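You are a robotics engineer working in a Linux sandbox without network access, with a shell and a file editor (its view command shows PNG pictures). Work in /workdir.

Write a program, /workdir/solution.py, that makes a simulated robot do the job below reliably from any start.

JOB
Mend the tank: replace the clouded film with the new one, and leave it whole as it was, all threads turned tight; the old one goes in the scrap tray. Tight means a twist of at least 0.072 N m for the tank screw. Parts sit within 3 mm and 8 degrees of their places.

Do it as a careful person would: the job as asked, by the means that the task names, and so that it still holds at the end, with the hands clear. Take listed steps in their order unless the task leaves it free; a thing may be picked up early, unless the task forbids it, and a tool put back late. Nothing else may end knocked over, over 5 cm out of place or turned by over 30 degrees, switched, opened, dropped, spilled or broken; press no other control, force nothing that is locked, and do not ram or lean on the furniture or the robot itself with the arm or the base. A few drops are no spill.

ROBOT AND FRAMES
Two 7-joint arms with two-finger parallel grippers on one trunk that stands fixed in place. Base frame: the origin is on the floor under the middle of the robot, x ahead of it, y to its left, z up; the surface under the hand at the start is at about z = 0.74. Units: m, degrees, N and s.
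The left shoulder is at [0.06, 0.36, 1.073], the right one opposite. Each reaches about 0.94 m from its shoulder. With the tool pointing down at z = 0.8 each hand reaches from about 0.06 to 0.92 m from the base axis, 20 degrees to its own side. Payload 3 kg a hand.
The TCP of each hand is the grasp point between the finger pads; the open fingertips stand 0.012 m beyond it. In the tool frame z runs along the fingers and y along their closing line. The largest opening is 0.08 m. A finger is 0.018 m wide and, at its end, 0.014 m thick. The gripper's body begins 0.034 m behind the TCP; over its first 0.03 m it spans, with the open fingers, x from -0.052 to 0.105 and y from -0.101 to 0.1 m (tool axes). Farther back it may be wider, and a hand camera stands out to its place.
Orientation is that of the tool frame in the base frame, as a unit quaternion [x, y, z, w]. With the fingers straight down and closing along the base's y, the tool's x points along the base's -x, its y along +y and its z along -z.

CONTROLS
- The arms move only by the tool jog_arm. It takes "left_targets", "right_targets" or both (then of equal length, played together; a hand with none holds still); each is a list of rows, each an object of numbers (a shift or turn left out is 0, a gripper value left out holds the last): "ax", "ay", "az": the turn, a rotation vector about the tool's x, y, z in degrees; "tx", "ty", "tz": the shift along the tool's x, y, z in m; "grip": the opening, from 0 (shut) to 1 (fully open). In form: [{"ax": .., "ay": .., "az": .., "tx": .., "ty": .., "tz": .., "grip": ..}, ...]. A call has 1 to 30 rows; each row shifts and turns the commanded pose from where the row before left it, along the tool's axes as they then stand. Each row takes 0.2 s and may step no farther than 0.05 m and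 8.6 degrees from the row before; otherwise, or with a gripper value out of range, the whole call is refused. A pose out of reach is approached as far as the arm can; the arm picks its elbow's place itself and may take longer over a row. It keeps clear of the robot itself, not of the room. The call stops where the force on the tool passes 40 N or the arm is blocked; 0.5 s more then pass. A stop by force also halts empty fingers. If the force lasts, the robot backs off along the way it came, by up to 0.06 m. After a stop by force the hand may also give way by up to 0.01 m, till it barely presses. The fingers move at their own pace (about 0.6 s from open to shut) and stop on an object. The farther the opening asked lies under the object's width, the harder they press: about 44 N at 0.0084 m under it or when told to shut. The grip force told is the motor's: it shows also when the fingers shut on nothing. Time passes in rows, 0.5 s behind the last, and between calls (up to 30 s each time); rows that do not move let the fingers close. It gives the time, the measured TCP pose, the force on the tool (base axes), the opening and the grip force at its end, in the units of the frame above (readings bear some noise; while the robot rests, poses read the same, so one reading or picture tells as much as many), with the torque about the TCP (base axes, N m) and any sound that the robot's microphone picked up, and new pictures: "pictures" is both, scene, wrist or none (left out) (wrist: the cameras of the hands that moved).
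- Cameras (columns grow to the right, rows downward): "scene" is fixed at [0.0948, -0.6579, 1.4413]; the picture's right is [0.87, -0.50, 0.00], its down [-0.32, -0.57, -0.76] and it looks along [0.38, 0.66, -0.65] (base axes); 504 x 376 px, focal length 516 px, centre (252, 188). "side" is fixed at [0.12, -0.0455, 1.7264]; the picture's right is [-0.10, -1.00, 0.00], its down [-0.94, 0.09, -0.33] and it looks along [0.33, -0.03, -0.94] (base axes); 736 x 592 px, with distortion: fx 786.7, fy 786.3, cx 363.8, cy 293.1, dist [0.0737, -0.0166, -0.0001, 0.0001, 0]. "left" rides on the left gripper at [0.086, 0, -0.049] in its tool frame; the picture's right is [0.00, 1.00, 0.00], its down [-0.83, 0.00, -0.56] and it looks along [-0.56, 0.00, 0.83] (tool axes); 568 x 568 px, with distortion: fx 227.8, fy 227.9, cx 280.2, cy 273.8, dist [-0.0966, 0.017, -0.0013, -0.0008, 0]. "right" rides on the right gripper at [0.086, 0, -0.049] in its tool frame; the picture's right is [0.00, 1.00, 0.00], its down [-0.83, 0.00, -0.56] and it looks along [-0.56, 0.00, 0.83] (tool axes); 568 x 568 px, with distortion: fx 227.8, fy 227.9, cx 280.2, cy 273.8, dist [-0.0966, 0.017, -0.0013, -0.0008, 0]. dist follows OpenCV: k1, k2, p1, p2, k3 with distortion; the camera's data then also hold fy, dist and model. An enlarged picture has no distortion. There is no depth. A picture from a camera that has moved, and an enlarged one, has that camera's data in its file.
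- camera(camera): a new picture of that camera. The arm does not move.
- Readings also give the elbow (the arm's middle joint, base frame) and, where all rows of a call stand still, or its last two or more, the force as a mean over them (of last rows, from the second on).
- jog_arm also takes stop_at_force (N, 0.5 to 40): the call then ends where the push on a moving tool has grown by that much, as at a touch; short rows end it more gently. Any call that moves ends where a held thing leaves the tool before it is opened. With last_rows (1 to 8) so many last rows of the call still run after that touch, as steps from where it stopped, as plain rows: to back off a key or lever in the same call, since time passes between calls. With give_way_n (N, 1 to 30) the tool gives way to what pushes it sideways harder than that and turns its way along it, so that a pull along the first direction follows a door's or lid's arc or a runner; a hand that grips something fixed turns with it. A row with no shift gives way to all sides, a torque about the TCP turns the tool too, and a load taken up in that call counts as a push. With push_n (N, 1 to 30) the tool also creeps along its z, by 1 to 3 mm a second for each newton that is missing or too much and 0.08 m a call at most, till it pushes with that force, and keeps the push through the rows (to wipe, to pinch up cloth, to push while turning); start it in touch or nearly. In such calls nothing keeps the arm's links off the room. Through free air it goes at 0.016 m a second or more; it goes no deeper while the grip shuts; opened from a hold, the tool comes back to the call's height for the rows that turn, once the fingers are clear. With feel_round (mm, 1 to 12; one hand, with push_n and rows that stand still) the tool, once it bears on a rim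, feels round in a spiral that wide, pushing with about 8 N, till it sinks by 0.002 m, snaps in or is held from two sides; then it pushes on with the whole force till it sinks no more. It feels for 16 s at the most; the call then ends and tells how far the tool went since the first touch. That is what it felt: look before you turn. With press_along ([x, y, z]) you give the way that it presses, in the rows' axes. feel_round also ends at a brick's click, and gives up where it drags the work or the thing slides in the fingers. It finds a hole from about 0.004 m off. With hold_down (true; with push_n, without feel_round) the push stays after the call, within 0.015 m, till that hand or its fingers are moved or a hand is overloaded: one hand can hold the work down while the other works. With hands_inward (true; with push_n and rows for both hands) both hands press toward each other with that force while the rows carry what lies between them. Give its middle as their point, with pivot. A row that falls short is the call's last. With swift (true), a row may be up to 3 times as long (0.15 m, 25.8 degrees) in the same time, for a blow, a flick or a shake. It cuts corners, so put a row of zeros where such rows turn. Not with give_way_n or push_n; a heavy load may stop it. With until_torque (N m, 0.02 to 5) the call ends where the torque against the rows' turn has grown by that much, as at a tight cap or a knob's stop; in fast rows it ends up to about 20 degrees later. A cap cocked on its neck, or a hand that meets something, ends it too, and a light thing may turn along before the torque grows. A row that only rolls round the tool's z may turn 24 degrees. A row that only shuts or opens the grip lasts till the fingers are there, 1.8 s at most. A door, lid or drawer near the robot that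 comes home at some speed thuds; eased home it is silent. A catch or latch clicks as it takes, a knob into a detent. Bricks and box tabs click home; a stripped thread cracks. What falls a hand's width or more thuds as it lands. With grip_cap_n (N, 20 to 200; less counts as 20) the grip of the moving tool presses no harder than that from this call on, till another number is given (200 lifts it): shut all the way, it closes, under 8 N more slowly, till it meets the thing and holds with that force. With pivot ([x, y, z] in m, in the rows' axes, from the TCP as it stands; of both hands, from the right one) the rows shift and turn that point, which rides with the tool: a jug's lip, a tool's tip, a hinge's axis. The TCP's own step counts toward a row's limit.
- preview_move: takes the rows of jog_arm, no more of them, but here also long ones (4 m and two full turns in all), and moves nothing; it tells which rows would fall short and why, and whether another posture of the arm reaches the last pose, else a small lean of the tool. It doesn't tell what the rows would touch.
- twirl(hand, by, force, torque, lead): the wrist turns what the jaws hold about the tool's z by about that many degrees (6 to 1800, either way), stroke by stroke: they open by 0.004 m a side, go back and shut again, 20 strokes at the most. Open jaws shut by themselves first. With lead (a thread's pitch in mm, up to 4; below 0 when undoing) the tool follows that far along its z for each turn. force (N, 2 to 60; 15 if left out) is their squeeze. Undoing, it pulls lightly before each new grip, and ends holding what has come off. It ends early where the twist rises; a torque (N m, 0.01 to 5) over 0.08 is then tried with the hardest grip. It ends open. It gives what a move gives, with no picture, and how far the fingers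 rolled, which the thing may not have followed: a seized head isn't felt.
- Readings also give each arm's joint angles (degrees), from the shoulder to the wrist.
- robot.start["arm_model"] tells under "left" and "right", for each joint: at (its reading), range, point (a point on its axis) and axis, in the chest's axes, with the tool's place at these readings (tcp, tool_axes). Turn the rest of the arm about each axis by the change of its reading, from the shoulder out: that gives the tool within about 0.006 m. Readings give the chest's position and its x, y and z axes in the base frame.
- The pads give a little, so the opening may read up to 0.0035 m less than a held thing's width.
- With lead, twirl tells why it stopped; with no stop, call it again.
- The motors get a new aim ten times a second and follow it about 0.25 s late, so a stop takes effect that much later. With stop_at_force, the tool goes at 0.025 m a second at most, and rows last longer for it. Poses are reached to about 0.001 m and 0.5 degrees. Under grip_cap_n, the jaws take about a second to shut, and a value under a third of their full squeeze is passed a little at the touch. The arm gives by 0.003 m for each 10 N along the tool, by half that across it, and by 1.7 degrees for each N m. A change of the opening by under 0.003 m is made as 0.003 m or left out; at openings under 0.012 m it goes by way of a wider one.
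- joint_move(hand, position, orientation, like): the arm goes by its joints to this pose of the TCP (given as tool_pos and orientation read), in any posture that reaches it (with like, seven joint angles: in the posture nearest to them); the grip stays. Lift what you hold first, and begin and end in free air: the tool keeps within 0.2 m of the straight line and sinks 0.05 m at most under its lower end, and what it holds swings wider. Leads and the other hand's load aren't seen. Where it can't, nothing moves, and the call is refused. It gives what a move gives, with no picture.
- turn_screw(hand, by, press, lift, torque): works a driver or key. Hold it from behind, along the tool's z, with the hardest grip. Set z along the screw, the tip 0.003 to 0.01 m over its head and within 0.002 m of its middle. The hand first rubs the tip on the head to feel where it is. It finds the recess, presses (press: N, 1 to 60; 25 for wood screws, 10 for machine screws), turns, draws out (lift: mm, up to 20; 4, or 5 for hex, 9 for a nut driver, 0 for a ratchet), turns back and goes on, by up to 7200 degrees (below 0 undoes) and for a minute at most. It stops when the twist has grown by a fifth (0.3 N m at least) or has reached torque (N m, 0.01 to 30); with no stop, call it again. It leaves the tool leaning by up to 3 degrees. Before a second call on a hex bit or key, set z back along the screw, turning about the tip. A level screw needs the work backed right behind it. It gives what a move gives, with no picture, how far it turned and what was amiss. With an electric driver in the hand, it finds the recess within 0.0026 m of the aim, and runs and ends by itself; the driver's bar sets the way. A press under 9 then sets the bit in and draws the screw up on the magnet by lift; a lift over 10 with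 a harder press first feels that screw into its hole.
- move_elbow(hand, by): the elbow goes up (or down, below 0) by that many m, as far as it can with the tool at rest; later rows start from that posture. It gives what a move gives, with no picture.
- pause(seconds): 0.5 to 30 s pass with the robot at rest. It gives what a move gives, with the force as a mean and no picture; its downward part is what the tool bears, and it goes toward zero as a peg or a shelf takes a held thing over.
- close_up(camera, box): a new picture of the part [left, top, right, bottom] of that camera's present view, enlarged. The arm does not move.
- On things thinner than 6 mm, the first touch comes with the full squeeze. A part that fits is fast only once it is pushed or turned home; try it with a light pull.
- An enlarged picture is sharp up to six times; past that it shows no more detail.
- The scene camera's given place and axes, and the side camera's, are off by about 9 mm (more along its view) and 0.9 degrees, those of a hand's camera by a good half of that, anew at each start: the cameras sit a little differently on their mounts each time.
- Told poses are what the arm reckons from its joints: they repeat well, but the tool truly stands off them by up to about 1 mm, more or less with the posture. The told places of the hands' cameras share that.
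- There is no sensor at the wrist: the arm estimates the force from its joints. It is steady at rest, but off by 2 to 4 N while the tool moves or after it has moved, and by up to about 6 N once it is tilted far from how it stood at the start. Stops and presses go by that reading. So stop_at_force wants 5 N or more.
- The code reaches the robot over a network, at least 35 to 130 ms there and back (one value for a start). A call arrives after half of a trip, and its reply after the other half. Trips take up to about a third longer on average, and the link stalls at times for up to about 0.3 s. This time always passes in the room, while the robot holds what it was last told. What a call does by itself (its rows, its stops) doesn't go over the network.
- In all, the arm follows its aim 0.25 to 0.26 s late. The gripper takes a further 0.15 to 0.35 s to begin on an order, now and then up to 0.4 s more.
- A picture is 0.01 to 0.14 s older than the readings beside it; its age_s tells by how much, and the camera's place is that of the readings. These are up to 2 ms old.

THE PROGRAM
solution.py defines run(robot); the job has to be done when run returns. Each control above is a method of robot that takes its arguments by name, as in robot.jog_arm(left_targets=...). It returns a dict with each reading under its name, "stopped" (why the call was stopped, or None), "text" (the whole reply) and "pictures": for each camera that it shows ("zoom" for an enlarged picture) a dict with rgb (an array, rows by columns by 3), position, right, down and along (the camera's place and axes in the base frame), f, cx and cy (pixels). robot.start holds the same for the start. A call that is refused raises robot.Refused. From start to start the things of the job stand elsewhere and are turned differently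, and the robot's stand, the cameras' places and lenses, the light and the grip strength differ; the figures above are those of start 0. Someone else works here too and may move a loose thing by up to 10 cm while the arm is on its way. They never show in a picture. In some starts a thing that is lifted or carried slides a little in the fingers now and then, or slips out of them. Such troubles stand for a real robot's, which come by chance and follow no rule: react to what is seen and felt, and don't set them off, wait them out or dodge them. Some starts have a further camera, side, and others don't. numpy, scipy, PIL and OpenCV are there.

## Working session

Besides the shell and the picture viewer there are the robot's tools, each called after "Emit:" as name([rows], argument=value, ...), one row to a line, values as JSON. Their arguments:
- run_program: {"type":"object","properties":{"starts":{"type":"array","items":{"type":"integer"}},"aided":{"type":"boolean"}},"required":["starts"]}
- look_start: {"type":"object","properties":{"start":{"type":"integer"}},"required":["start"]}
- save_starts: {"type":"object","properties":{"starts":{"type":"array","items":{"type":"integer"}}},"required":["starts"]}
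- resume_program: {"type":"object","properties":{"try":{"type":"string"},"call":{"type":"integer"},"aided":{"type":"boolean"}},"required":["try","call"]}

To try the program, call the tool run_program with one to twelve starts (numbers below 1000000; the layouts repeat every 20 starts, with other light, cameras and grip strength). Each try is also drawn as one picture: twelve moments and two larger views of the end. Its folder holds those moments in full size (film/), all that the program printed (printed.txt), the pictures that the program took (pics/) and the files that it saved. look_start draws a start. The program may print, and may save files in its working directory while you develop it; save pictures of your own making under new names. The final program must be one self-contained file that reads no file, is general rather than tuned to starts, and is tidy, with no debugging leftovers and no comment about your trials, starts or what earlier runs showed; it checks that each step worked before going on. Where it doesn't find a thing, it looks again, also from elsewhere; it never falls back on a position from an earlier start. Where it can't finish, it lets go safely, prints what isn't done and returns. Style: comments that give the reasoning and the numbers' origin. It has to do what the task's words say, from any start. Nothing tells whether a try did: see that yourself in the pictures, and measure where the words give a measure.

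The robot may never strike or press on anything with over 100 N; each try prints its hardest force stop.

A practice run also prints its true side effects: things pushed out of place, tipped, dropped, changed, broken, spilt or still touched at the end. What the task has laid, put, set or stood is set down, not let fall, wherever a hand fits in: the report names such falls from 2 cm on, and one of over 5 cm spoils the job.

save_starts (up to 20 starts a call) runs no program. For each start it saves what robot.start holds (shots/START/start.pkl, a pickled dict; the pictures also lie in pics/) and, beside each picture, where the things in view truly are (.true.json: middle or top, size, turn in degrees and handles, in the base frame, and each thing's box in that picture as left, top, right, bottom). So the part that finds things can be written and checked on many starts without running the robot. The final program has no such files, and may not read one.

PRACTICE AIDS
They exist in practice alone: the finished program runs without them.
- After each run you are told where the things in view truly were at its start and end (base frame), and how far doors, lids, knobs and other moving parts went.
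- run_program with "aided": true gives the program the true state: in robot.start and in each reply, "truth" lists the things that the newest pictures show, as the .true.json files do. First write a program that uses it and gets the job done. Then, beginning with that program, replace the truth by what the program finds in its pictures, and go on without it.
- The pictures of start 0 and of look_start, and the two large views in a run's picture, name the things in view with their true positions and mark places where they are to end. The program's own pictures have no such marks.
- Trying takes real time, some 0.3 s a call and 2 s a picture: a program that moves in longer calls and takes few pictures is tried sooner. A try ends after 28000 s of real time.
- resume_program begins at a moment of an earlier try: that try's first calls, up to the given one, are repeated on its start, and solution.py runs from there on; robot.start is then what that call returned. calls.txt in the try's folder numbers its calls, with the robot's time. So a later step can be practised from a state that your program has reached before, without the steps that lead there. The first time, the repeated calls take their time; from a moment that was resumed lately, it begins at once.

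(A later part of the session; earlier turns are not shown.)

Emit:
run_program(starts=[20,21,22,23,24,25,26,27,28,29,30,32], aided=true)

```text
start 20: the program ran to its end; ended at 828 s after 516 calls; force stops 0; side effects: none; picture: runs/026_start20/film.png
truly, at the start (base frame, m): film middle [0.438, 0.14, 0.765], turned 82.0 degrees; blue clamp ring middle [0.53, -0.075, 0.782], turned -90.0 degrees; tank screw middle [0.483, -0.025, 0.78], turned -90.0 degrees; tank screw middle [0.483, -0.125, 0.78], turned -90.0 degrees; tank screw middle [0.577, -0.025, 0.78], turned -90.0 degrees; tank screw middle [0.577, -0.125, 0.78], turned -90.0 degrees; clouded film middle [0.53, -0.075, 0.783], turned -90.0 degrees; scrap tray top [0.5, -0.305, 0.753], turned 90.0 degrees; scrap tray middle [0.5, -0.305, 0.76], turned -90.0 degrees; stubby screwdriver middle [0.335, -0.242, 0.797], turned 95.0 degrees; resin tank leaflet middle [0.747, -0.097, 0.873], turned -92.0 degrees; resin tank body middle [0.53, -0.075, 0.769], turned -90.0 degrees; resin tank parts board middle [0.46, -0.075, 0.759], turned -90.0 degrees; teal work t-shirt middle [0.799, 0.315, 0.781], its own corners (two of the hem, then the upper outer ends) [[0.843, 0.451, 0.742], [0.817, 0.315, 0.741], [0.722, 0.401, 0.743], [0.878, 0.385, 0.741]], the middle of its top edge [0.79, 0.176, 0.749], 13% lying open; folded teal t-shirt middle [0.477, 0.441, 0.769], turned -89.0 degrees; folded teal t-shirt middle [0.494, 0.446, 0.749], turned -91.0 degrees
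truly, at the end (base frame, m): film middle [0.53, -0.075, 0.783], turned -90.0 degrees; blue clamp ring middle [0.531, -0.075, 0.782], turned -90.0 degrees; tank screw middle [0.483, -0.025, 0.784], turned 94.0 degrees; tank screw middle [0.484, -0.125, 0.784], turned -71.0 degrees; tank screw middle [0.577, -0.025, 0.784], turned 96.0 degrees; tank screw middle [0.578, -0.125, 0.784], turned -149.0 degrees; clouded film middle [0.499, -0.306, 0.761], turned 0.0 degrees; scrap tray top [0.5, -0.305, 0.753], turned 90.0 degrees; folded teal t-shirt middle [0.477, 0.441, 0.769], turned -89.0 degrees; stubby screwdriver middle [0.335, -0.242, 0.797], turned 95.0 degrees; folded teal t-shirt middle [0.494, 0.446, 0.749], turned -91.0 degrees; scrap tray middle [0.5, -0.305, 0.76], turned -90.0 degrees
the new film slipped or was held back; looking again
a screw has swung in the fingers; trying again
the fingers missed a screw; trying again
the fingers missed a screw; trying again
the fingers missed a screw; trying again
the fingers missed a screw; trying again
the fingers missed a screw; trying again
Stopped: the fingers missed a screw. Not done: put the screws back, drive the screws in, tighten the screws.

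start 21: the program ran to its end; ended at 812 s after 556 calls; force stops 0; side effects: none; picture: runs/026_start21/film.png
truly, at the start (base frame, m): film middle [0.547, 0.228, 0.765], turned -109.0 degrees; blue clamp ring middle [0.63, 0.025, 0.782], turned -90.0 degrees; tank screw middle [0.583, 0.075, 0.78], turned -90.0 degrees; tank screw middle [0.583, -0.025, 0.78], turned -90.0 degrees; tank screw middle [0.677, 0.075, 0.78], turned -90.0 degrees; tank screw middle [0.677, -0.025, 0.78], turned -90.0 degrees; clouded film middle [0.63, 0.025, 0.783], turned -90.0 degrees; scrap tray top [0.6, -0.205, 0.753], turned 90.0 degrees; stubby screwdriver middle [0.435, -0.142, 0.797], turned 95.0 degrees; scrap tray middle [0.6, -0.205, 0.76], turned -90.0 degrees; resin tank parts board middle [0.56, 0.025, 0.759], turned -90.0 degrees; resin tank body middle [0.63, 0.025, 0.769], turned -90.0 degrees; resin tank leaflet middle [0.861, -0.025, 0.873], turned -84.0 degrees
truly, at the end (base frame, m): film middle [0.632, 0.028, 0.796], turned 90.0 degrees; blue clamp ring middle [0.482, -0.004, 0.753], turned -90.0 degrees; tank screw middle [0.435, 0.047, 0.758], turned 89.0 degrees; tank screw middle [0.435, -0.054, 0.758], turned -138.0 degrees; tank screw middle [0.529, 0.046, 0.758], turned -140.0 degrees; tank screw middle [0.529, -0.053, 0.758], turned -161.0 degrees; clouded film middle [0.593, -0.214, 0.761], turned 1.0 degrees; scrap tray top [0.595, -0.215, 0.753], turned 90.0 degrees; stubby screwdriver middle [0.431, -0.152, 0.797], turned 95.0 degrees; folded teal t-shirt middle [0.576, 0.541, 0.769], turned -89.0 degrees; folded teal t-shirt middle [0.593, 0.546, 0.749], turned -91.0 degrees; scrap tray middle [0.595, -0.215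, 0.76], turned -90.0 degrees
the new film does not go down; looking again
the new film does not go down; looking again
the new film does not go down; looking again
the new film does not go down; looking again
the new film does not go down; looking again
the new film does not go down; looking again
Stopped: the new film did not get to its place. Not done: fit the new film, take the screws out of the ring, put the clamp ring back, put the screws back, drive the screws in, tighten the screws.

start 22: the program ran to its end; ended at 808 s after 469 calls; force stops 0; side effects: none; picture: runs/026_start22/film.png
truly, at the start (base frame, m): film middle [0.421, 0.352, 0.766], turned 176.0 degrees; blue clamp ring middle [0.53, 0.125, 0.782], turned -90.0 degrees; tank screw middle [0.483, 0.175, 0.78], turned -90.0 degrees; tank screw middle [0.483, 0.075, 0.78], turned -90.0 degrees; tank screw middle [0.577, 0.175, 0.78], turned -90.0 degrees; tank screw middle [0.577, 0.075, 0.78], turned -90.0 degrees; clouded film middle [0.53, 0.125, 0.783], turned -90.0 degrees; scrap tray top [0.5, -0.105, 0.753], turned 90.0 degrees; resin tank leaflet middle [0.747, 0.05, 0.873], turned -91.0 degrees; folded teal t-shirt middle [0.477, 0.641, 0.769], turned -89.0 degrees; folded teal t-shirt middle [0.494, 0.646, 0.749], turned -91.0 degrees; scrap tray middle [0.5, -0.105, 0.76], turned -90.0 degrees; resin tank body middle [0.53, 0.125, 0.769], turned -90.0 degrees; teal work t-shirt middle [0.799, 0.515, 0.781], its own corners (two of the hem, then the upper outer ends) [[0.843, 0.651, 0.742], [0.817, 0.515, 0.741], [0.722, 0.601, 0.743], [0.878, 0.585, 0.741]], the middle of its top edge [0.79, 0.376, 0.749], 13% lying open; stubby screwdriver middle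 [0.335, -0.042, 0.797], turned 95.0 degrees; resin tank parts board middle [0.46, 0.125, 0.759], turned -90.0 degrees
truly, at the end (base frame, m): film middle [0.53, 0.125, 0.783], turned -90.0 degrees; blue clamp ring middle [0.53, 0.125, 0.782], turned -90.0 degrees; tank screw middle [0.392, 0.316, 0.758], turned 158.0 degrees; tank screw middle [0.482, 0.075, 0.784], turned -65.0 degrees; tank screw middle [0.576, 0.175, 0.784], turned -35.0 degrees; tank screw middle [0.576, 0.075, 0.784], turned -94.0 degrees; clouded film middle [0.498, -0.104, 0.761], turned 0.0 degrees; scrap tray top [0.5, -0.105, 0.753], turned 90.0 degrees; folded teal t-shirt middle [0.477, 0.641, 0.769], turned -89.0 degrees; stubby screwdriver middle [0.334, -0.042, 0.797], turned 95.0 degrees; folded teal t-shirt middle [0.494, 0.646, 0.749], turned -91.0 degrees; scrap tray middle [0.5, -0.105, 0.76], turned -90.0 degrees
a screw slipped; trying again
the fingers missed a screw; trying again
the fingers missed a screw; trying again
the fingers missed a screw; trying again
the fingers missed a screw; trying again
the fingers missed a screw; trying again
Stopped: the fingers missed a screw. Not done: put the screws back, drive the screws in, tighten the screws.

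start 23: the program ran to its end; ended at 816 s after 552 calls; force stops 0; side effects: none; picture: runs/026_start23/film.png
truly, at the start (base frame, m): film middle [0.497, 0.114, 0.766], turned -177.0 degrees; blue clamp ring middle [0.53, -0.075, 0.782], turned -90.0 degrees; tank screw middle [0.483, -0.025, 0.78], turned -90.0 degrees; tank screw middle [0.483, -0.125, 0.78], turned -90.0 degrees; tank screw middle [0.577, -0.025, 0.78], turned -90.0 degrees; tank screw middle [0.577, -0.125, 0.78], turned -90.0 degrees; clouded film middle [0.53, -0.075, 0.783], turned -90.0 degrees; scrap tray top [0.5, -0.305, 0.753], turned 90.0 degrees; scrap tray middle [0.5, -0.305, 0.76], turned -90.0 degrees; stubby screwdriver middle [0.335, -0.242, 0.797], turned 95.0 degrees; teal work t-shirt middle [0.799, 0.315, 0.781], its own corners (two of the hem, then the upper outer ends) [[0.843, 0.451, 0.742], [0.817, 0.315, 0.741], [0.722, 0.401, 0.743], [0.878, 0.385, 0.741]], the middle of its top edge [0.79, 0.176, 0.749], 13% lying open; resin tank body middle [0.53, -0.075, 0.769], turned -90.0 degrees; folded teal t-shirt middle [0.477, 0.441, 0.769], turned -89.0 degrees; resin tank leaflet middle [0.755, -0.067, 0.873], turned -91.0 degrees; resin tank parts board middle [0.46, -0.075, 0.759], turned -90.0 degrees; folded teal t-shirt middle [0.494, 0.446, 0.749], turned -91.0 degrees
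truly, at the end (base frame, m): film middle [0.531, -0.075, 0.796], turned 90.0 degrees; blue clamp ring middle [0.381, -0.103, 0.753], turned -90.0 degrees; tank screw middle [0.334, -0.053, 0.758], turned -158.0 degrees; tank screw middle [0.334, -0.153, 0.758], turned -113.0 degrees; tank screw middle [0.428, -0.053, 0.758], turned -154.0 degrees; tank screw middle [0.428, -0.153, 0.758], turned -56.0 degrees; clouded film middle [0.493, -0.314, 0.761], turned 0.0 degrees; scrap tray top [0.494, -0.315, 0.753], turned 89.0 degrees; folded teal t-shirt middle [0.477, 0.441, 0.769], turned -89.0 degrees; stubby screwdriver middle [0.328, -0.251, 0.797], turned 84.0 degrees; folded teal t-shirt middle [0.494, 0.446, 0.749], turned -91.0 degrees; scrap tray middle [0.494, -0.315, 0.76], turned -91.0 degrees
the new film does not go down; looking again
the new film does not go down; looking again
the new film does not go down; looking again
the new film does not go down; looking again
the new film does not go down; looking again
the new film does not go down; looking again
Stopped: the new film did not get to its place. Not done: fit the new film, take the screws out of the ring, put the clamp ring back, put the screws back, drive the screws in, tighten the screws.

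start 24: the program ran to its end; ended at 944 s after 615 calls; force stops 0; side effects: none; picture: runs/026_start24/film.png
truly, at the start (base frame, m): film middle [0.479, 0.207, 0.766], turned -123.0 degrees; blue clamp ring middle [0.58, -0.025, 0.782], turned -90.0 degrees; tank screw middle [0.533, 0.025, 0.78], turned -90.0 degrees; tank screw middle [0.533, -0.075, 0.78], turned -90.0 degrees; tank screw middle [0.627, 0.025, 0.78], turned -90.0 degrees; tank screw middle [0.627, -0.075, 0.78], turned -90.0 degrees; clouded film middle [0.58, -0.025, 0.783], turned -90.0 degrees; scrap tray top [0.55, -0.255, 0.753], turned 90.0 degrees; stubby screwdriver middle [0.385, -0.192, 0.797], turned 95.0 degrees; scrap tray middle [0.55, -0.255, 0.76], turned -90.0 degrees; resin tank parts board middle [0.51, -0.025, 0.759], turned -90.0 degrees; resin tank body middle [0.58, -0.025, 0.769], turned -90.0 degrees; folded teal t-shirt middle [0.526, 0.491, 0.769], turned -89.0 degrees; folded teal t-shirt middle [0.543, 0.496, 0.749], turned -91.0 degrees; resin tank leaflet middle [0.801, -0.045, 0.873], turned -92.0 degrees; teal work t-shirt middle [0.849, 0.366, 0.781], its own corners (two of the hem, then the upper outer ends) [[0.893, 0.501, 0.742], [0.867, 0.365, 0.741], [0.772, 0.452, 0.743], [0.927, 0.435, 0.741]], the middle of its top edge [0.84, 0.226, 0.749], 13% lying open
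truly, at the end (base frame, m): film middle [0.579, -0.021, 0.786], turned 90.0 degrees; blue clamp ring middle [0.579, -0.021, 0.785], turned -90.0 degrees; tank screw middle [0.661, 0.111, 0.752], turned -1.0 degrees; tank screw middle [0.532, -0.072, 0.79], turned -105.0 degrees; tank screw middle [0.626, 0.028, 0.784], turned -135.0 degrees; tank screw middle [0.626, -0.072, 0.784], turned -102.0 degrees; clouded film middle [0.547, -0.253, 0.761], turned 0.0 degrees; scrap tray top [0.551, -0.252, 0.753], turned 90.0 degrees; stubby screwdriver middle [0.385, -0.189, 0.797], turned 95.0 degrees; folded teal t-shirt middle [0.526, 0.491, 0.769], turned -89.0 degrees; folded teal t-shirt middle [0.543, 0.496, 0.749], turned -91.0 degrees; scrap tray middle [0.551, -0.252, 0.76], turned -90.0 degrees
the fingers missed a screw; trying again
the fingers missed a screw; trying again
the fingers missed a screw; trying again
the fingers missed a screw; trying again
the fingers missed a screw; trying again
the fingers missed a screw; trying again
Stopped: the fingers missed a screw. Not done: put the screws back, drive the screws in, tighten the screws.

start 25: the program ran to its end; ended at 1176 s after 561 calls; force stops 0; side effects: none; picture: runs/026_start25/film.png
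truly, at the start (base frame, m): film middle [0.513, 0.254, 0.766], turned -148.0 degrees; blue clamp ring middle [0.53, 0.025, 0.782], turned -90.0 degrees; tank screw middle [0.483, 0.075, 0.78], turned -90.0 degrees; tank screw middle [0.483, -0.025, 0.78], turned -90.0 degrees; tank screw middle [0.577, 0.075, 0.78], turned -90.0 degrees; tank screw middle [0.577, -0.025, 0.78], turned -90.0 degrees; clouded film middle [0.53, 0.025, 0.783], turned -90.0 degrees; scrap tray top [0.5, -0.205, 0.753], turned 90.0 degrees; resin tank leaflet middle [0.75, -0.013, 0.873], turned -89.0 degrees; scrap tray middle [0.5, -0.205, 0.76], turned -90.0 degrees; resin tank body middle [0.53, 0.025, 0.769], turned -90.0 degrees; stubby screwdriver middle [0.335, -0.142, 0.797], turned 95.0 degrees; resin tank parts board middle [0.46, 0.025, 0.759], turned -90.0 degrees; teal work t-shirt middle [0.799, 0.416, 0.781], its own corners (two of the hem, then the upper outer ends) [[0.843, 0.551, 0.742], [0.817, 0.415, 0.741], [0.722, 0.501, 0.743], [0.877, 0.485, 0.741]], the middle of its top edge [0.79, 0.276, 0.749], 13% lying open; folded teal t-shirt middle [0.476, 0.541, 0.769], turned -89.0 degrees; folded teal t-shirt middle [0.493, 0.546, 0.749], turned -91.0 degrees
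truly, at the end (base frame, m): film middle [0.527, 0.031, 0.783], turned 90.0 degrees; blue clamp ring middle [0.527, 0.031, 0.782], turned -90.0 degrees; tank screw middle [0.48, 0.081, 0.78], turned 143.0 degrees; tank screw middle [0.48, -0.019, 0.78], turned -88.0 degrees; tank screw middle [0.574, 0.081, 0.78], turned -119.0 degrees; tank screw middle [0.574, -0.019, 0.78], turned 11.0 degrees; clouded film middle [0.496, -0.204, 0.761], turned 0.0 degrees; scrap tray top [0.499, -0.203, 0.753], turned 90.0 degrees; folded teal t-shirt middle [0.476, 0.541, 0.769], turned -89.0 degrees; folded teal t-shirt middle [0.493, 0.546, 0.749], turned -91.0 degrees; stubby screwdriver middle [0.333, -0.137, 0.797], turned 95.0 degrees; scrap tray middle [0.499, -0.203, 0.76], turned -90.0 degrees
The tank is mended.

start 26: the program ran to its end; ended at 866 s after 542 calls; force stops 0; side effects: none; picture: runs/026_start26/film.png
truly, at the start (base frame, m): film middle [0.542, 0.152, 0.763], turned 78.0 degrees; blue clamp ring middle [0.53, -0.075, 0.782], turned -90.0 degrees; tank screw middle [0.483, -0.025, 0.78], turned -90.0 degrees; tank screw middle [0.483, -0.125, 0.78], turned -90.0 degrees; tank screw middle [0.577, -0.025, 0.78], turned -90.0 degrees; tank screw middle [0.577, -0.125, 0.78], turned -90.0 degrees; clouded film middle [0.53, -0.075, 0.783], turned -90.0 degrees; scrap tray top [0.5, -0.305, 0.753], turned 90.0 degrees; stubby screwdriver middle [0.335, -0.242, 0.797], turned 95.0 degrees; scrap tray middle [0.5, -0.305, 0.76], turned -90.0 degrees; resin tank body middle [0.53, -0.075, 0.769], turned -90.0 degrees; resin tank leaflet middle [0.748, -0.049, 0.873], turned -93.0 degrees; resin tank parts board middle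 [0.46, -0.075, 0.759], turned -90.0 degrees; teal work t-shirt middle [0.799, 0.316, 0.781], its own corners (two of the hem, then the upper outer ends) [[0.843, 0.451, 0.742], [0.817, 0.315, 0.741], [0.722, 0.401, 0.743], [0.877, 0.385, 0.741]], the middle of its top edge [0.79, 0.176, 0.749], 13% lying open
truly, at the end (base frame, m): film middle [0.531, -0.079, 0.787], turned -90.0 degrees; blue clamp ring middle [0.386, -0.096, 0.753], turned 91.0 degrees; tank screw middle [0.428, -0.154, 0.76], turned 131.0 degrees; tank screw middle [0.432, -0.045, 0.758], turned -136.0 degrees; tank screw middle [0.34, -0.147, 0.758], turned -160.0 degrees; tank screw middle [0.339, -0.047, 0.758], turned -33.0 degrees; clouded film middle [0.497, -0.308, 0.761], turned 0.0 degrees; scrap tray top [0.499, -0.308, 0.753], turned 90.0 degrees; folded teal t-shirt middle [0.476, 0.441, 0.769], turned -89.0 degrees; stubby screwdriver middle [0.333, -0.246, 0.797], turned 95.0 degrees; folded teal t-shirt middle [0.494, 0.446, 0.749], turned -91.0 degrees; scrap tray middle [0.499, -0.308, 0.76], turned -90.0 degrees
the clamp ring does not come up freely; looking again
the clamp ring does not come up freely; looking again
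the clamp ring does not come up freely; looking again
the clamp ring does not come up freely; looking again
the clamp ring does not come up freely; looking again
the tank body is nowhere in sight; looking again
the tank body is nowhere in sight; looking again
the tank body is nowhere in sight; looking again
the new film does not go down; looking again
the new film does not go down; looking again
the new film does not go down; looking again
Stopped: the new film did not get to its place. Not done: fit the new film, take the screws out of the ring, put the clamp ring back, put the screws back, drive the screws in, tighten the screws.

start 27: the program ran to its end; ended at 1182 s after 548 calls; force stops 0; side effects: none; picture: runs/026_start27/film.png
truly, at the start (base frame, m): film middle [0.457, 0.324, 0.764], turned -179.0 degrees; blue clamp ring middle [0.53, 0.125, 0.782], turned -90.0 degrees; tank screw middle [0.483, 0.175, 0.78], turned -90.0 degrees; tank screw middle [0.483, 0.075, 0.78], turned -90.0 degrees; tank screw middle [0.577, 0.175, 0.78], turned -90.0 degrees; tank screw middle [0.577, 0.075, 0.78], turned -90.0 degrees; clouded film middle [0.53, 0.125, 0.783], turned -90.0 degrees; scrap tray top [0.5, -0.105, 0.753], turned 90.0 degrees; resin tank leaflet middle [0.755, 0.143, 0.873], turned -92.0 degrees; scrap tray middle [0.5, -0.105, 0.76], turned -90.0 degrees; folded teal t-shirt middle [0.477, 0.641, 0.769], turned -89.0 degrees; resin tank body middle [0.53, 0.125, 0.769], turned -90.0 degrees; folded teal t-shirt middle [0.494, 0.646, 0.749], turned -91.0 degrees; stubby screwdriver middle [0.335, -0.042, 0.797], turned 95.0 degrees; resin tank parts board middle [0.46, 0.125, 0.759], turned -90.0 degrees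; teal work t-shirt middle [0.799, 0.515, 0.781], its own corners (two of the hem, then the upper outer ends) [[0.843, 0.651, 0.742], [0.817, 0.515, 0.741], [0.722, 0.601, 0.743], [0.878, 0.585, 0.741]], the middle of its top edge [0.79, 0.376, 0.749], 13% lying open
truly, at the end (base frame, m): film middle [0.534, 0.125, 0.783], turned 90.0 degrees; blue clamp ring middle [0.534, 0.125, 0.782], turned -90.0 degrees; tank screw middle [0.487, 0.176, 0.78], turned -74.0 degrees; tank screw middle [0.487, 0.076, 0.78], turned -150.0 degrees; tank screw middle [0.581, 0.175, 0.78], turned 58.0 degrees; tank screw middle [0.581, 0.075, 0.78], turned -41.0 degrees; clouded film middle [0.501, -0.105, 0.761], turned 0.0 degrees; scrap tray top [0.503, -0.105, 0.753], turned 90.0 degrees; folded teal t-shirt middle [0.477, 0.641, 0.769], turned -89.0 degrees; stubby screwdriver middle [0.337, -0.042, 0.797], turned 95.0 degrees; folded teal t-shirt middle [0.494, 0.646, 0.749], turned -91.0 degrees; scrap tray middle [0.503, -0.105, 0.76], turned -90.0 degrees
The tank is mended.

start 28: the program ran to its end; ended at 851 s after 518 calls; force stops 7, the hardest at 40 N; side effects: revat screw2 is still touched; picture: runs/026_start28/film.png
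truly, at the start (base frame, m): film middle [0.551, 0.309, 0.764], turned -1.0 degrees; blue clamp ring middle [0.63, 0.025, 0.782], turned -90.0 degrees; tank screw middle [0.583, 0.075, 0.78], turned -90.0 degrees; tank screw middle [0.583, -0.025, 0.78], turned -90.0 degrees; tank screw middle [0.677, 0.075, 0.78], turned -90.0 degrees; tank screw middle [0.677, -0.025, 0.78], turned -90.0 degrees; clouded film middle [0.63, 0.025, 0.783], turned -90.0 degrees; scrap tray top [0.6, -0.205, 0.753], turned 90.0 degrees; scrap tray middle [0.6, -0.205, 0.76], turned -90.0 degrees; stubby screwdriver middle [0.435, -0.142, 0.797], turned 95.0 degrees; resin tank body middle [0.63, 0.025, 0.769], turned -90.0 degrees; resin tank parts board middle [0.56, 0.025, 0.759], turned -90.0 degrees; resin tank leaflet middle [0.862, 0.038, 0.873], turned -89.0 degrees; folded teal t-shirt middle [0.577, 0.541, 0.769], turned -89.0 degrees; folded teal t-shirt middle [0.594, 0.546, 0.749], turned -91.0 degrees
truly, at the end (base frame, m): film middle [0.627, 0.024, 0.783], turned -90.0 degrees; blue clamp ring middle [0.628, 0.024, 0.782], turned -90.0 degrees; tank screw middle [0.581, 0.075, 0.784], turned -164.0 degrees; tank screw middle [0.443, 0.189, 0.759], turned -41.0 degrees; tank screw middle [0.381, 0.421, 1.036], turned 100.0 degrees; tank screw middle [0.672, -0.024, 0.789], turned -57.0 degrees; clouded film middle [0.596, -0.207, 0.761], turned 0.0 degrees; scrap tray top [0.599, -0.205, 0.753], turned 90.0 degrees; stubby screwdriver middle [0.433, -0.141, 0.797], turned 104.0 degrees; folded teal t-shirt middle [0.577, 0.541, 0.769], turned -89.0 degrees; folded teal t-shirt middle [0.594, 0.546, 0.749], turned -91.0 degrees; scrap tray middle [0.599, -0.205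, 0.76], turned -90.0 degrees
the fingers missed a screw; trying again
the fingers missed a screw; trying again
the fingers missed a screw; trying again
the fingers missed a screw; trying again
the fingers missed a screw; trying again
the fingers missed a screw; trying again
the fingers missed a screw; trying again
the fingers missed a screw; trying again
the fingers missed a screw; trying again
the fingers missed a screw; trying again
the fingers missed a screw; trying again
the fingers missed a screw; trying again
Stopped: the fingers missed a screw. Not done: put the screws back, drive the screws in, tighten the screws.

start 29: the program ran to its end; ended at 1215 s after 546 calls; force stops 0; side effects: none; picture: runs/026_start29/film.png
truly, at the start (base frame, m): film middle [0.507, 0.319, 0.766], turned 76.0 degrees; blue clamp ring middle [0.63, 0.125, 0.782], turned -90.0 degrees; tank screw middle [0.583, 0.175, 0.78], turned -90.0 degrees; tank screw middle [0.583, 0.075, 0.78], turned -90.0 degrees; tank screw middle [0.677, 0.175, 0.78], turned -90.0 degrees; tank screw middle [0.677, 0.075, 0.78], turned -90.0 degrees; clouded film middle [0.63, 0.125, 0.783], turned -90.0 degrees; scrap tray top [0.6, -0.105, 0.753], turned 90.0 degrees; stubby screwdriver middle [0.435, -0.042, 0.797], turned 95.0 degrees; scrap tray middle [0.6, -0.105, 0.76], turned -90.0 degrees; resin tank parts board middle [0.56, 0.125, 0.759], turned -90.0 degrees; resin tank body middle [0.63, 0.125, 0.769], turned -90.0 degrees
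truly, at the end (base frame, m): film middle [0.626, 0.122, 0.783], turned -90.0 degrees; blue clamp ring middle [0.626, 0.121, 0.782], turned -90.0 degrees; tank screw middle [0.579, 0.172, 0.78], turned -130.0 degrees; tank screw middle [0.579, 0.072, 0.78], turned -151.0 degrees; tank screw middle [0.673, 0.172, 0.78], turned -142.0 degrees; tank screw middle [0.673, 0.072, 0.78], turned -122.0 degrees; clouded film middle [0.595, -0.108, 0.761], turned 0.0 degrees; scrap tray top [0.597, -0.107, 0.753], turned 90.0 degrees; stubby screwdriver middle [0.432, -0.044, 0.797], turned 95.0 degrees; folded teal t-shirt middle [0.577, 0.641, 0.769], turned -89.0 degrees; folded teal t-shirt middle [0.594, 0.646, 0.749], turned -91.0 degrees; scrap tray middle [0.597, -0.107, 0.76], turned -90.0 degrees
The tank is mended.

start 30: the program ran to its end; ended at 963 s after 521 calls; force stops 0; side effects: none; picture: runs/026_start30/film.png
truly, at the start (base frame, m): film middle [0.513, 0.386, 0.766], turned -170.0 degrees; blue clamp ring middle [0.53, 0.125, 0.782], turned -90.0 degrees; tank screw middle [0.483, 0.175, 0.78], turned -90.0 degrees; tank screw middle [0.483, 0.075, 0.78], turned -90.0 degrees; tank screw middle [0.577, 0.175, 0.78], turned -90.0 degrees; tank screw middle [0.577, 0.075, 0.78], turned -90.0 degrees; clouded film middle [0.53, 0.125, 0.783], turned -90.0 degrees; scrap tray top [0.5, -0.105, 0.753], turned 90.0 degrees; resin tank leaflet middle [0.754, 0.112, 0.873], turned -89.0 degrees; scrap tray middle [0.5, -0.105, 0.76], turned -90.0 degrees; resin tank body middle [0.53, 0.125, 0.769], turned -90.0 degrees; stubby screwdriver middle [0.335, -0.042, 0.797], turned 95.0 degrees; resin tank parts board middle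 [0.46, 0.125, 0.759], turned -90.0 degrees; folded teal t-shirt middle [0.477, 0.641, 0.769], turned -89.0 degrees; folded teal t-shirt middle [0.494, 0.646, 0.749], turned -91.0 degrees; teal work t-shirt middle [0.799, 0.515, 0.781], its own corners (two of the hem, then the upper outer ends) [[0.843, 0.651, 0.742], [0.817, 0.515, 0.741], [0.722, 0.601, 0.743], [0.878, 0.585, 0.741]], the middle of its top edge [0.79, 0.376, 0.749], 13% lying open
truly, at the end (base frame, m): film middle [0.529, 0.124, 0.783], turned 90.0 degrees; blue clamp ring middle [0.528, 0.124, 0.782], turned -90.0 degrees; tank screw middle [0.482, 0.174, 0.781], turned 115.0 degrees; tank screw middle [0.481, 0.074, 0.781], turned 69.0 degrees; tank screw middle [0.594, 0.149, 0.752], turned -62.0 degrees; tank screw middle [0.575, 0.074, 0.781], turned -179.0 degrees; clouded film middle [0.499, -0.106, 0.761], turned 0.0 degrees; scrap tray top [0.501, -0.104, 0.753], turned 90.0 degrees; folded teal t-shirt middle [0.477, 0.641, 0.769], turned -89.0 degrees; stubby screwdriver middle [0.335, -0.042, 0.797], turned 114.0 degrees; folded teal t-shirt middle [0.494, 0.646, 0.749], turned -91.0 degrees; scrap tray middle [0.501, -0.104, 0.76], turned -90.0 degrees
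a screw is missing; trying again
a screw is missing; trying again
a screw is missing; trying again
a screw is missing; trying again
a screw is missing; trying again
a screw is missing; trying again
Stopped: a screw is missing. Not done: drive the screws in, tighten the screws.

start 32: the program ran to its end; ended at 1250 s after 580 calls; force stops 0; side effects: none; picture: runs/026_start32/film.png
truly, at the start (base frame, m): film middle [0.551, 0.373, 0.766], turned -15.0 degrees; blue clamp ring middle [0.58, 0.125, 0.782], turned -90.0 degrees; tank screw middle [0.533, 0.175, 0.78], turned -90.0 degrees; tank screw middle [0.533, 0.075, 0.78], turned -90.0 degrees; tank screw middle [0.627, 0.175, 0.78], turned -90.0 degrees; tank screw middle [0.627, 0.075, 0.78], turned -90.0 degrees; clouded film middle [0.58, 0.125, 0.783], turned -90.0 degrees; scrap tray top [0.55, -0.105, 0.753], turned 90.0 degrees; scrap tray middle [0.55, -0.105, 0.76], turned -90.0 degrees; stubby screwdriver middle [0.385, -0.042, 0.797], turned 95.0 degrees; resin tank body middle [0.58, 0.125, 0.769], turned -90.0 degrees; resin tank parts board middle [0.51, 0.125, 0.759], turned -90.0 degrees; folded teal t-shirt middle [0.526, 0.641, 0.769], turned -89.0 degrees; resin tank leaflet middle [0.813, 0.127, 0.873], turned -87.0 degrees; folded teal t-shirt middle [0.543, 0.646, 0.749], turned -91.0 degrees
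truly, at the end (base frame, m): film middle [0.577, 0.123, 0.783], turned -90.0 degrees; blue clamp ring middle [0.577, 0.123, 0.782], turned -90.0 degrees; tank screw middle [0.53, 0.173, 0.78], turned -34.0 degrees; tank screw middle [0.53, 0.073, 0.78], turned 124.0 degrees; tank screw middle [0.624, 0.173, 0.78], turned -69.0 degrees; tank screw middle [0.624, 0.073, 0.78], turned -176.0 degrees; clouded film middle [0.547, -0.105, 0.761], turned 0.0 degrees; scrap tray top [0.549, -0.104, 0.753], turned 91.0 degrees; stubby screwdriver middle [0.383, -0.043, 0.797], turned 95.0 degrees; folded teal t-shirt middle [0.526, 0.641, 0.769], turned -89.0 degrees; folded teal t-shirt middle [0.543, 0.646, 0.749], turned -91.0 degrees; scrap tray middle [0.549, -0.104, 0.76], turned -89.0 degrees
The tank is mended.
```

```bash
cd /workdir; cat > S <<'E'
#!/bin/bash
# S run from-step-regex [width]: key lines only
grep -E "STEP|TAP|PRINT|RISE|HELD|AIM|LANDED|SITS|SCREW|stopped|GRIPS" runs/$1/log.txt | sed -E "s/ +/ /g; s/\[ /[/g; s/ \]/]/g; s/'//g" | awk -v a="$2" -v b="$3" '$0 ~ "STEP " a {on=1} b != "" && $0 ~ "STEP " b {on=0} on' | sed -E 's/head \[[^]]*\] axis \[[^]]*\] //; s/err \[[^]]*\] //; s/M \[[^]]*\] //' | cut -c1-${4:-200}
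E
chmod +x S; echo == 21; ./S 026_start21 "fit the new" "" 150 | head -32; echo == 23; ./S 026_start23 "fit the new" "" 150 | head -24
```

```text
== 21
[176 432] STEP fit the new film
[181 437] GRIPS [(-19, np.float64(0.1)), (-19, np.float64(0.1)), (-199, np.float64(0.65)), (-199, np.float64(0.65))]
[196 461] HELD new film [-0.29 -0.25 -0.28 -0.2 -0.33 -0.2]
[202 469] HELD new film [1.29 -5.73 -5.57 0.12 -0.89 3.32]
[204 471] AIM new film [-2.21 0.98 17.79 -0.09 0.28 -0.05]
[205 472] l 9 {stop_at_force: 8} at [630.1 129.6 809.8] yaw -183 F [1.1 0.1 1.1] open 5.1/25 J7 -143.2 {stopped: "stopped in row 4 (left hand): the fo
[207 473] LANDED new film False [-1.31 -5.17 12.79 -0.63 -0.62 3.51]
[210 475] HELD new film [0.65 -7.91 -2.76 -0.27 -1.34 4.14]
[211 476] AIM new film [-0.29 1.3 17.75 0.07 -0.15 -0.39]
[212 478] l 10 {stop_at_force: 8} at [628.4 130.3 806.7] yaw -189 F [-1.9 0.3 0.7] open 3.5/25 J7 -149.6 {stopped: "stopped in row 7 (left hand): the 
[214 479] LANDED new film False None
[219 483] HELD new film [0.47 12.95 3.68 -0.32 2.11 -7.52]
[220 484] AIM new film [-0.71 2.08 17.07 0.38 -0.03 -0.35]
[221 486] l 9 {stop_at_force: 8} at [630.4 131.1 807.2] yaw -180 F [-1.3 -0.5 4.6] open 3.5/25 J7 -141.2 {stopped: "stopped in row 8 (left hand): the 
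[223 487] LANDED new film False [-0.29 0.78 15.88 0.43 2.25 -0.33]
[226 489] HELD new film [-0.21 0.06 1.03 0.18 0.22 -0.08]
[228 491] AIM new film [-0.53 -0.27 17.78 -0.01 -0.05 0.03]
[229 493] l 10 {stop_at_force: 8} at [630.1 130.8 808.5] yaw -180 F [-1.5 -0.9 0.] open 3.5/25 J7 -140.0 {stopped: "stopped in row 6 (left hand): the 
[231 494] LANDED new film False [-0.32 -0.33 13.88 -0.01 0.39 0.01]
[234 496] HELD new film [0.44 0.06 -0.53 0.01 -0.14 0.04]
[235 497] AIM new film [0.71 -1. 16.55 0. -0.19 0.07]
[236 499] l 9 {stop_at_force: 8} at [630. 132. 808.4] yaw -180 F [-1.4 -1.4 0.7] open 3.5/24 J7 -140.3 {stopped: "stopped in row 6 (left hand): the fo
[238 500] LANDED new film False [0.46 -0.13 14.16 -0.04 0.77 -0.08]
[241 502] HELD new film [-0.33 -0.02 0.22 -0.05 0.12 -0.05]
[242 503] AIM new film [-0.52 -0.98 16.66 -0.16 -0.07 0.47]
[243 505] l 9 {stop_at_force: 8} at [630.7 130.7 807.5] yaw -180 F [-1.9 -0.6 1.7] open 3.5/25 J7 -139.7 {stopped: "stopped in row 7 (left hand): the 
[245 506] LANDED new film False [-1.17 -0.38 14.69 0.24 1.36 0.44]
[246 508] PRINT the new film does not go down; looking again
[247 509] l 18 {stop_at_force: 7} at [628.8 130.2 808.4] yaw -180 F [-2. -2. -0.4] open 3.5/25 J7 -140.1 {stopped: "stopped in row 4 (left hand): the 
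[256 520] SITS [-1.61 0.72 12.66 14.28 -0.06 -0.2]
[256 520] GRIPS [(-1, np.float64(0.19)), (-1, np.float64(0.19)), (-181, np.float64(0.76)), (-181, np.float64(0.87))]
[266 532] HELD new film [-0.36 -0.29 0.39 0.14 -0.25 -0.4]
== 23
[172 429] STEP fit the new film
[177 434] GRIPS [(-88, np.float64(0.01)), (92, np.float64(1.03)), (-88, np.float64(3.05)), (92, np.float64(4.07))]
[191 455] HELD new film [0.89 0.08 -1.05 -0.18 -0.37 -0.46]
[197 462] HELD new film [-0.31 -5.23 -4.75 -1.28 -1.09 3.19]
[199 464] AIM new film [1.11 -0.8 16.91 0.01 -0.07 0.13]
[200 466] l 9 {stop_at_force: 8} at [530.7 30.2 810.1] yaw -182 F [3.2 0.6 -0.8] open 4.8/27 J7 -129.7 {stopped: "stopped in row 4 (left hand): the fo
[202 467] LANDED new film False [1.6 -6.72 12.73 -0.49 -0.79 3.04]
[205 469] HELD new film [0.24 -5.59 -2.42 -0.14 -1.41 2.96]
[206 470] AIM new film [0.94 -1.33 16.64 -0.15 -0.29 0.47]
[207 472] l 9 {stop_at_force: 8} at [530.3 30.2 809.9] yaw -186 F [4.1 0.6 -1.5] open 6.0/27 J7 -133.6 {stopped: "stopped in row 4 (left hand): the fo
[209 473] LANDED new film False [1.55 -6.37 13.02 -0.32 -0.47 3.2]
[212 475] HELD new film [0.72 -8.18 -2. -0.27 -0.92 4.38]
[214 477] AIM new film [0.86 1.54 17.24 0.17 -0.37 0.02]
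[215 478] l 9 {stop_at_force: 8} at [527.1 29.5 809.4] yaw -191 F [1.5 -1.4 -0.4] open 3.6/27 J7 -138.6 {stopped: "stopped in row 5 (left hand): the f
[217 480] LANDED new film False None
[222 483] HELD new film [1.19 18.82 3.79 -0.07 2.23 -10.65]
[223 484] AIM new film [0.94 -1.03 16.91 0.07 -0.25 -0.44]
[224 486] l 9 {stop_at_force: 8} at [530.6 29.1 810.8] yaw -181 F [0. -0.5 0.7] open 3.2/28 J7 -128.8 {stopped: "stopped in row 5 (left hand): the for
[226 487] LANDED new film False [-0.14 -0.51 16.25 0.63 2.33 -0.45]
[229 489] HELD new film [-0.16 -0.47 -1.48 0.66 0.66 0.13]
[230 490] AIM new film [0.77 -0.09 16.71 0.05 0.39 0.38]
[231 492] l 9 {stop_at_force: 8} at [528.9 30. 809.6] yaw -180 F [-0.5 -1.4 1.9] open 3.2/27 J7 -127.5 {stopped: "stopped in row 7 (left hand): the fo
[233 494] LANDED new film False [0.35 -1.24 18.12 0.18 3.87 0.4]
[236 496] HELD new film [0.13 0.41 0.65 0.13 0.28 -0.07]
```

```bash
cd /workdir; ls; ls dev; wc -l dev/p*.py; cat build.sh; cat L; cat S
```

```text
L
S
__pycache__
build.sh
dev
mont.py
pics
runs
shots
solution.py
start0
tools_sum.py
v
base.py
dbg.py
e1.py
e2.py
e3.py
e4.py
e5.py
e6.py
e7.py
e8.py
e9.py
mkstate.py
mounts.pkl
off.py
p1_geom.py
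p2_fit.py
p3_find.py
p3b_screw.py
p4_hand.py
p5_job.py
state.py
t1.py
t10.py
t11.py
t12.py
t13.py
t2.py
t3.py
t4.py
t5.py
t6.py
t7.py
t8.py
t9.py
x1.py
x10.py
x2.py
x3.py
x4.py
x5.py
x6.py
x7.py
x8.py
x9.py
  113 dev/p1_geom.py
  282 dev/p2_fit.py
  124 dev/p3_find.py
   97 dev/p3b_screw.py
  158 dev/p4_hand.py
  523 dev/p5_job.py
 1297 total
#!/bin/bash
# dev build: with logging
cd /workdir; cat dev/p1_geom.py dev/dbg.py dev/p2_fit.py dev/p3_find.py dev/p3b_screw.py <(echo; echo) dev/p4_hand.py dev/p5_job.py "$@" > solution.py; python -m py_compile solution.py
#!/bin/bash
# L run from to [width]: log lines of calls from..to
awk -v a=$2 -v b=$3 '{n=substr($1,2)+0; if(n>=a && n<=b) print}' runs/$1/log.txt | sed -E "s/ +/ /g; s/\[ /[/g; s/ \]/]/g; s/'//g" | cut -c1-${4:-260}
#!/bin/bash
# S run from-step-regex [width]: key lines only
grep -E "STEP|TAP|PRINT|RISE|HELD|AIM|LANDED|SITS|SCREW|stopped|GRIPS" runs/$1/log.txt | sed -E "s/ +/ /g; s/\[ /[/g; s/ \]/]/g; s/'//g" | awk -v a="$2" -v b="$3" '$0 ~ "STEP " a {on=1} b != "" && $0 ~ "STEP " b {on=0} on' | sed -E 's/head \[[^]]*\] axis \[[^]]*\] //; s/err \[[^]]*\] //; s/M \[[^]]*\] //' | cut -c1-${4:-200}
```

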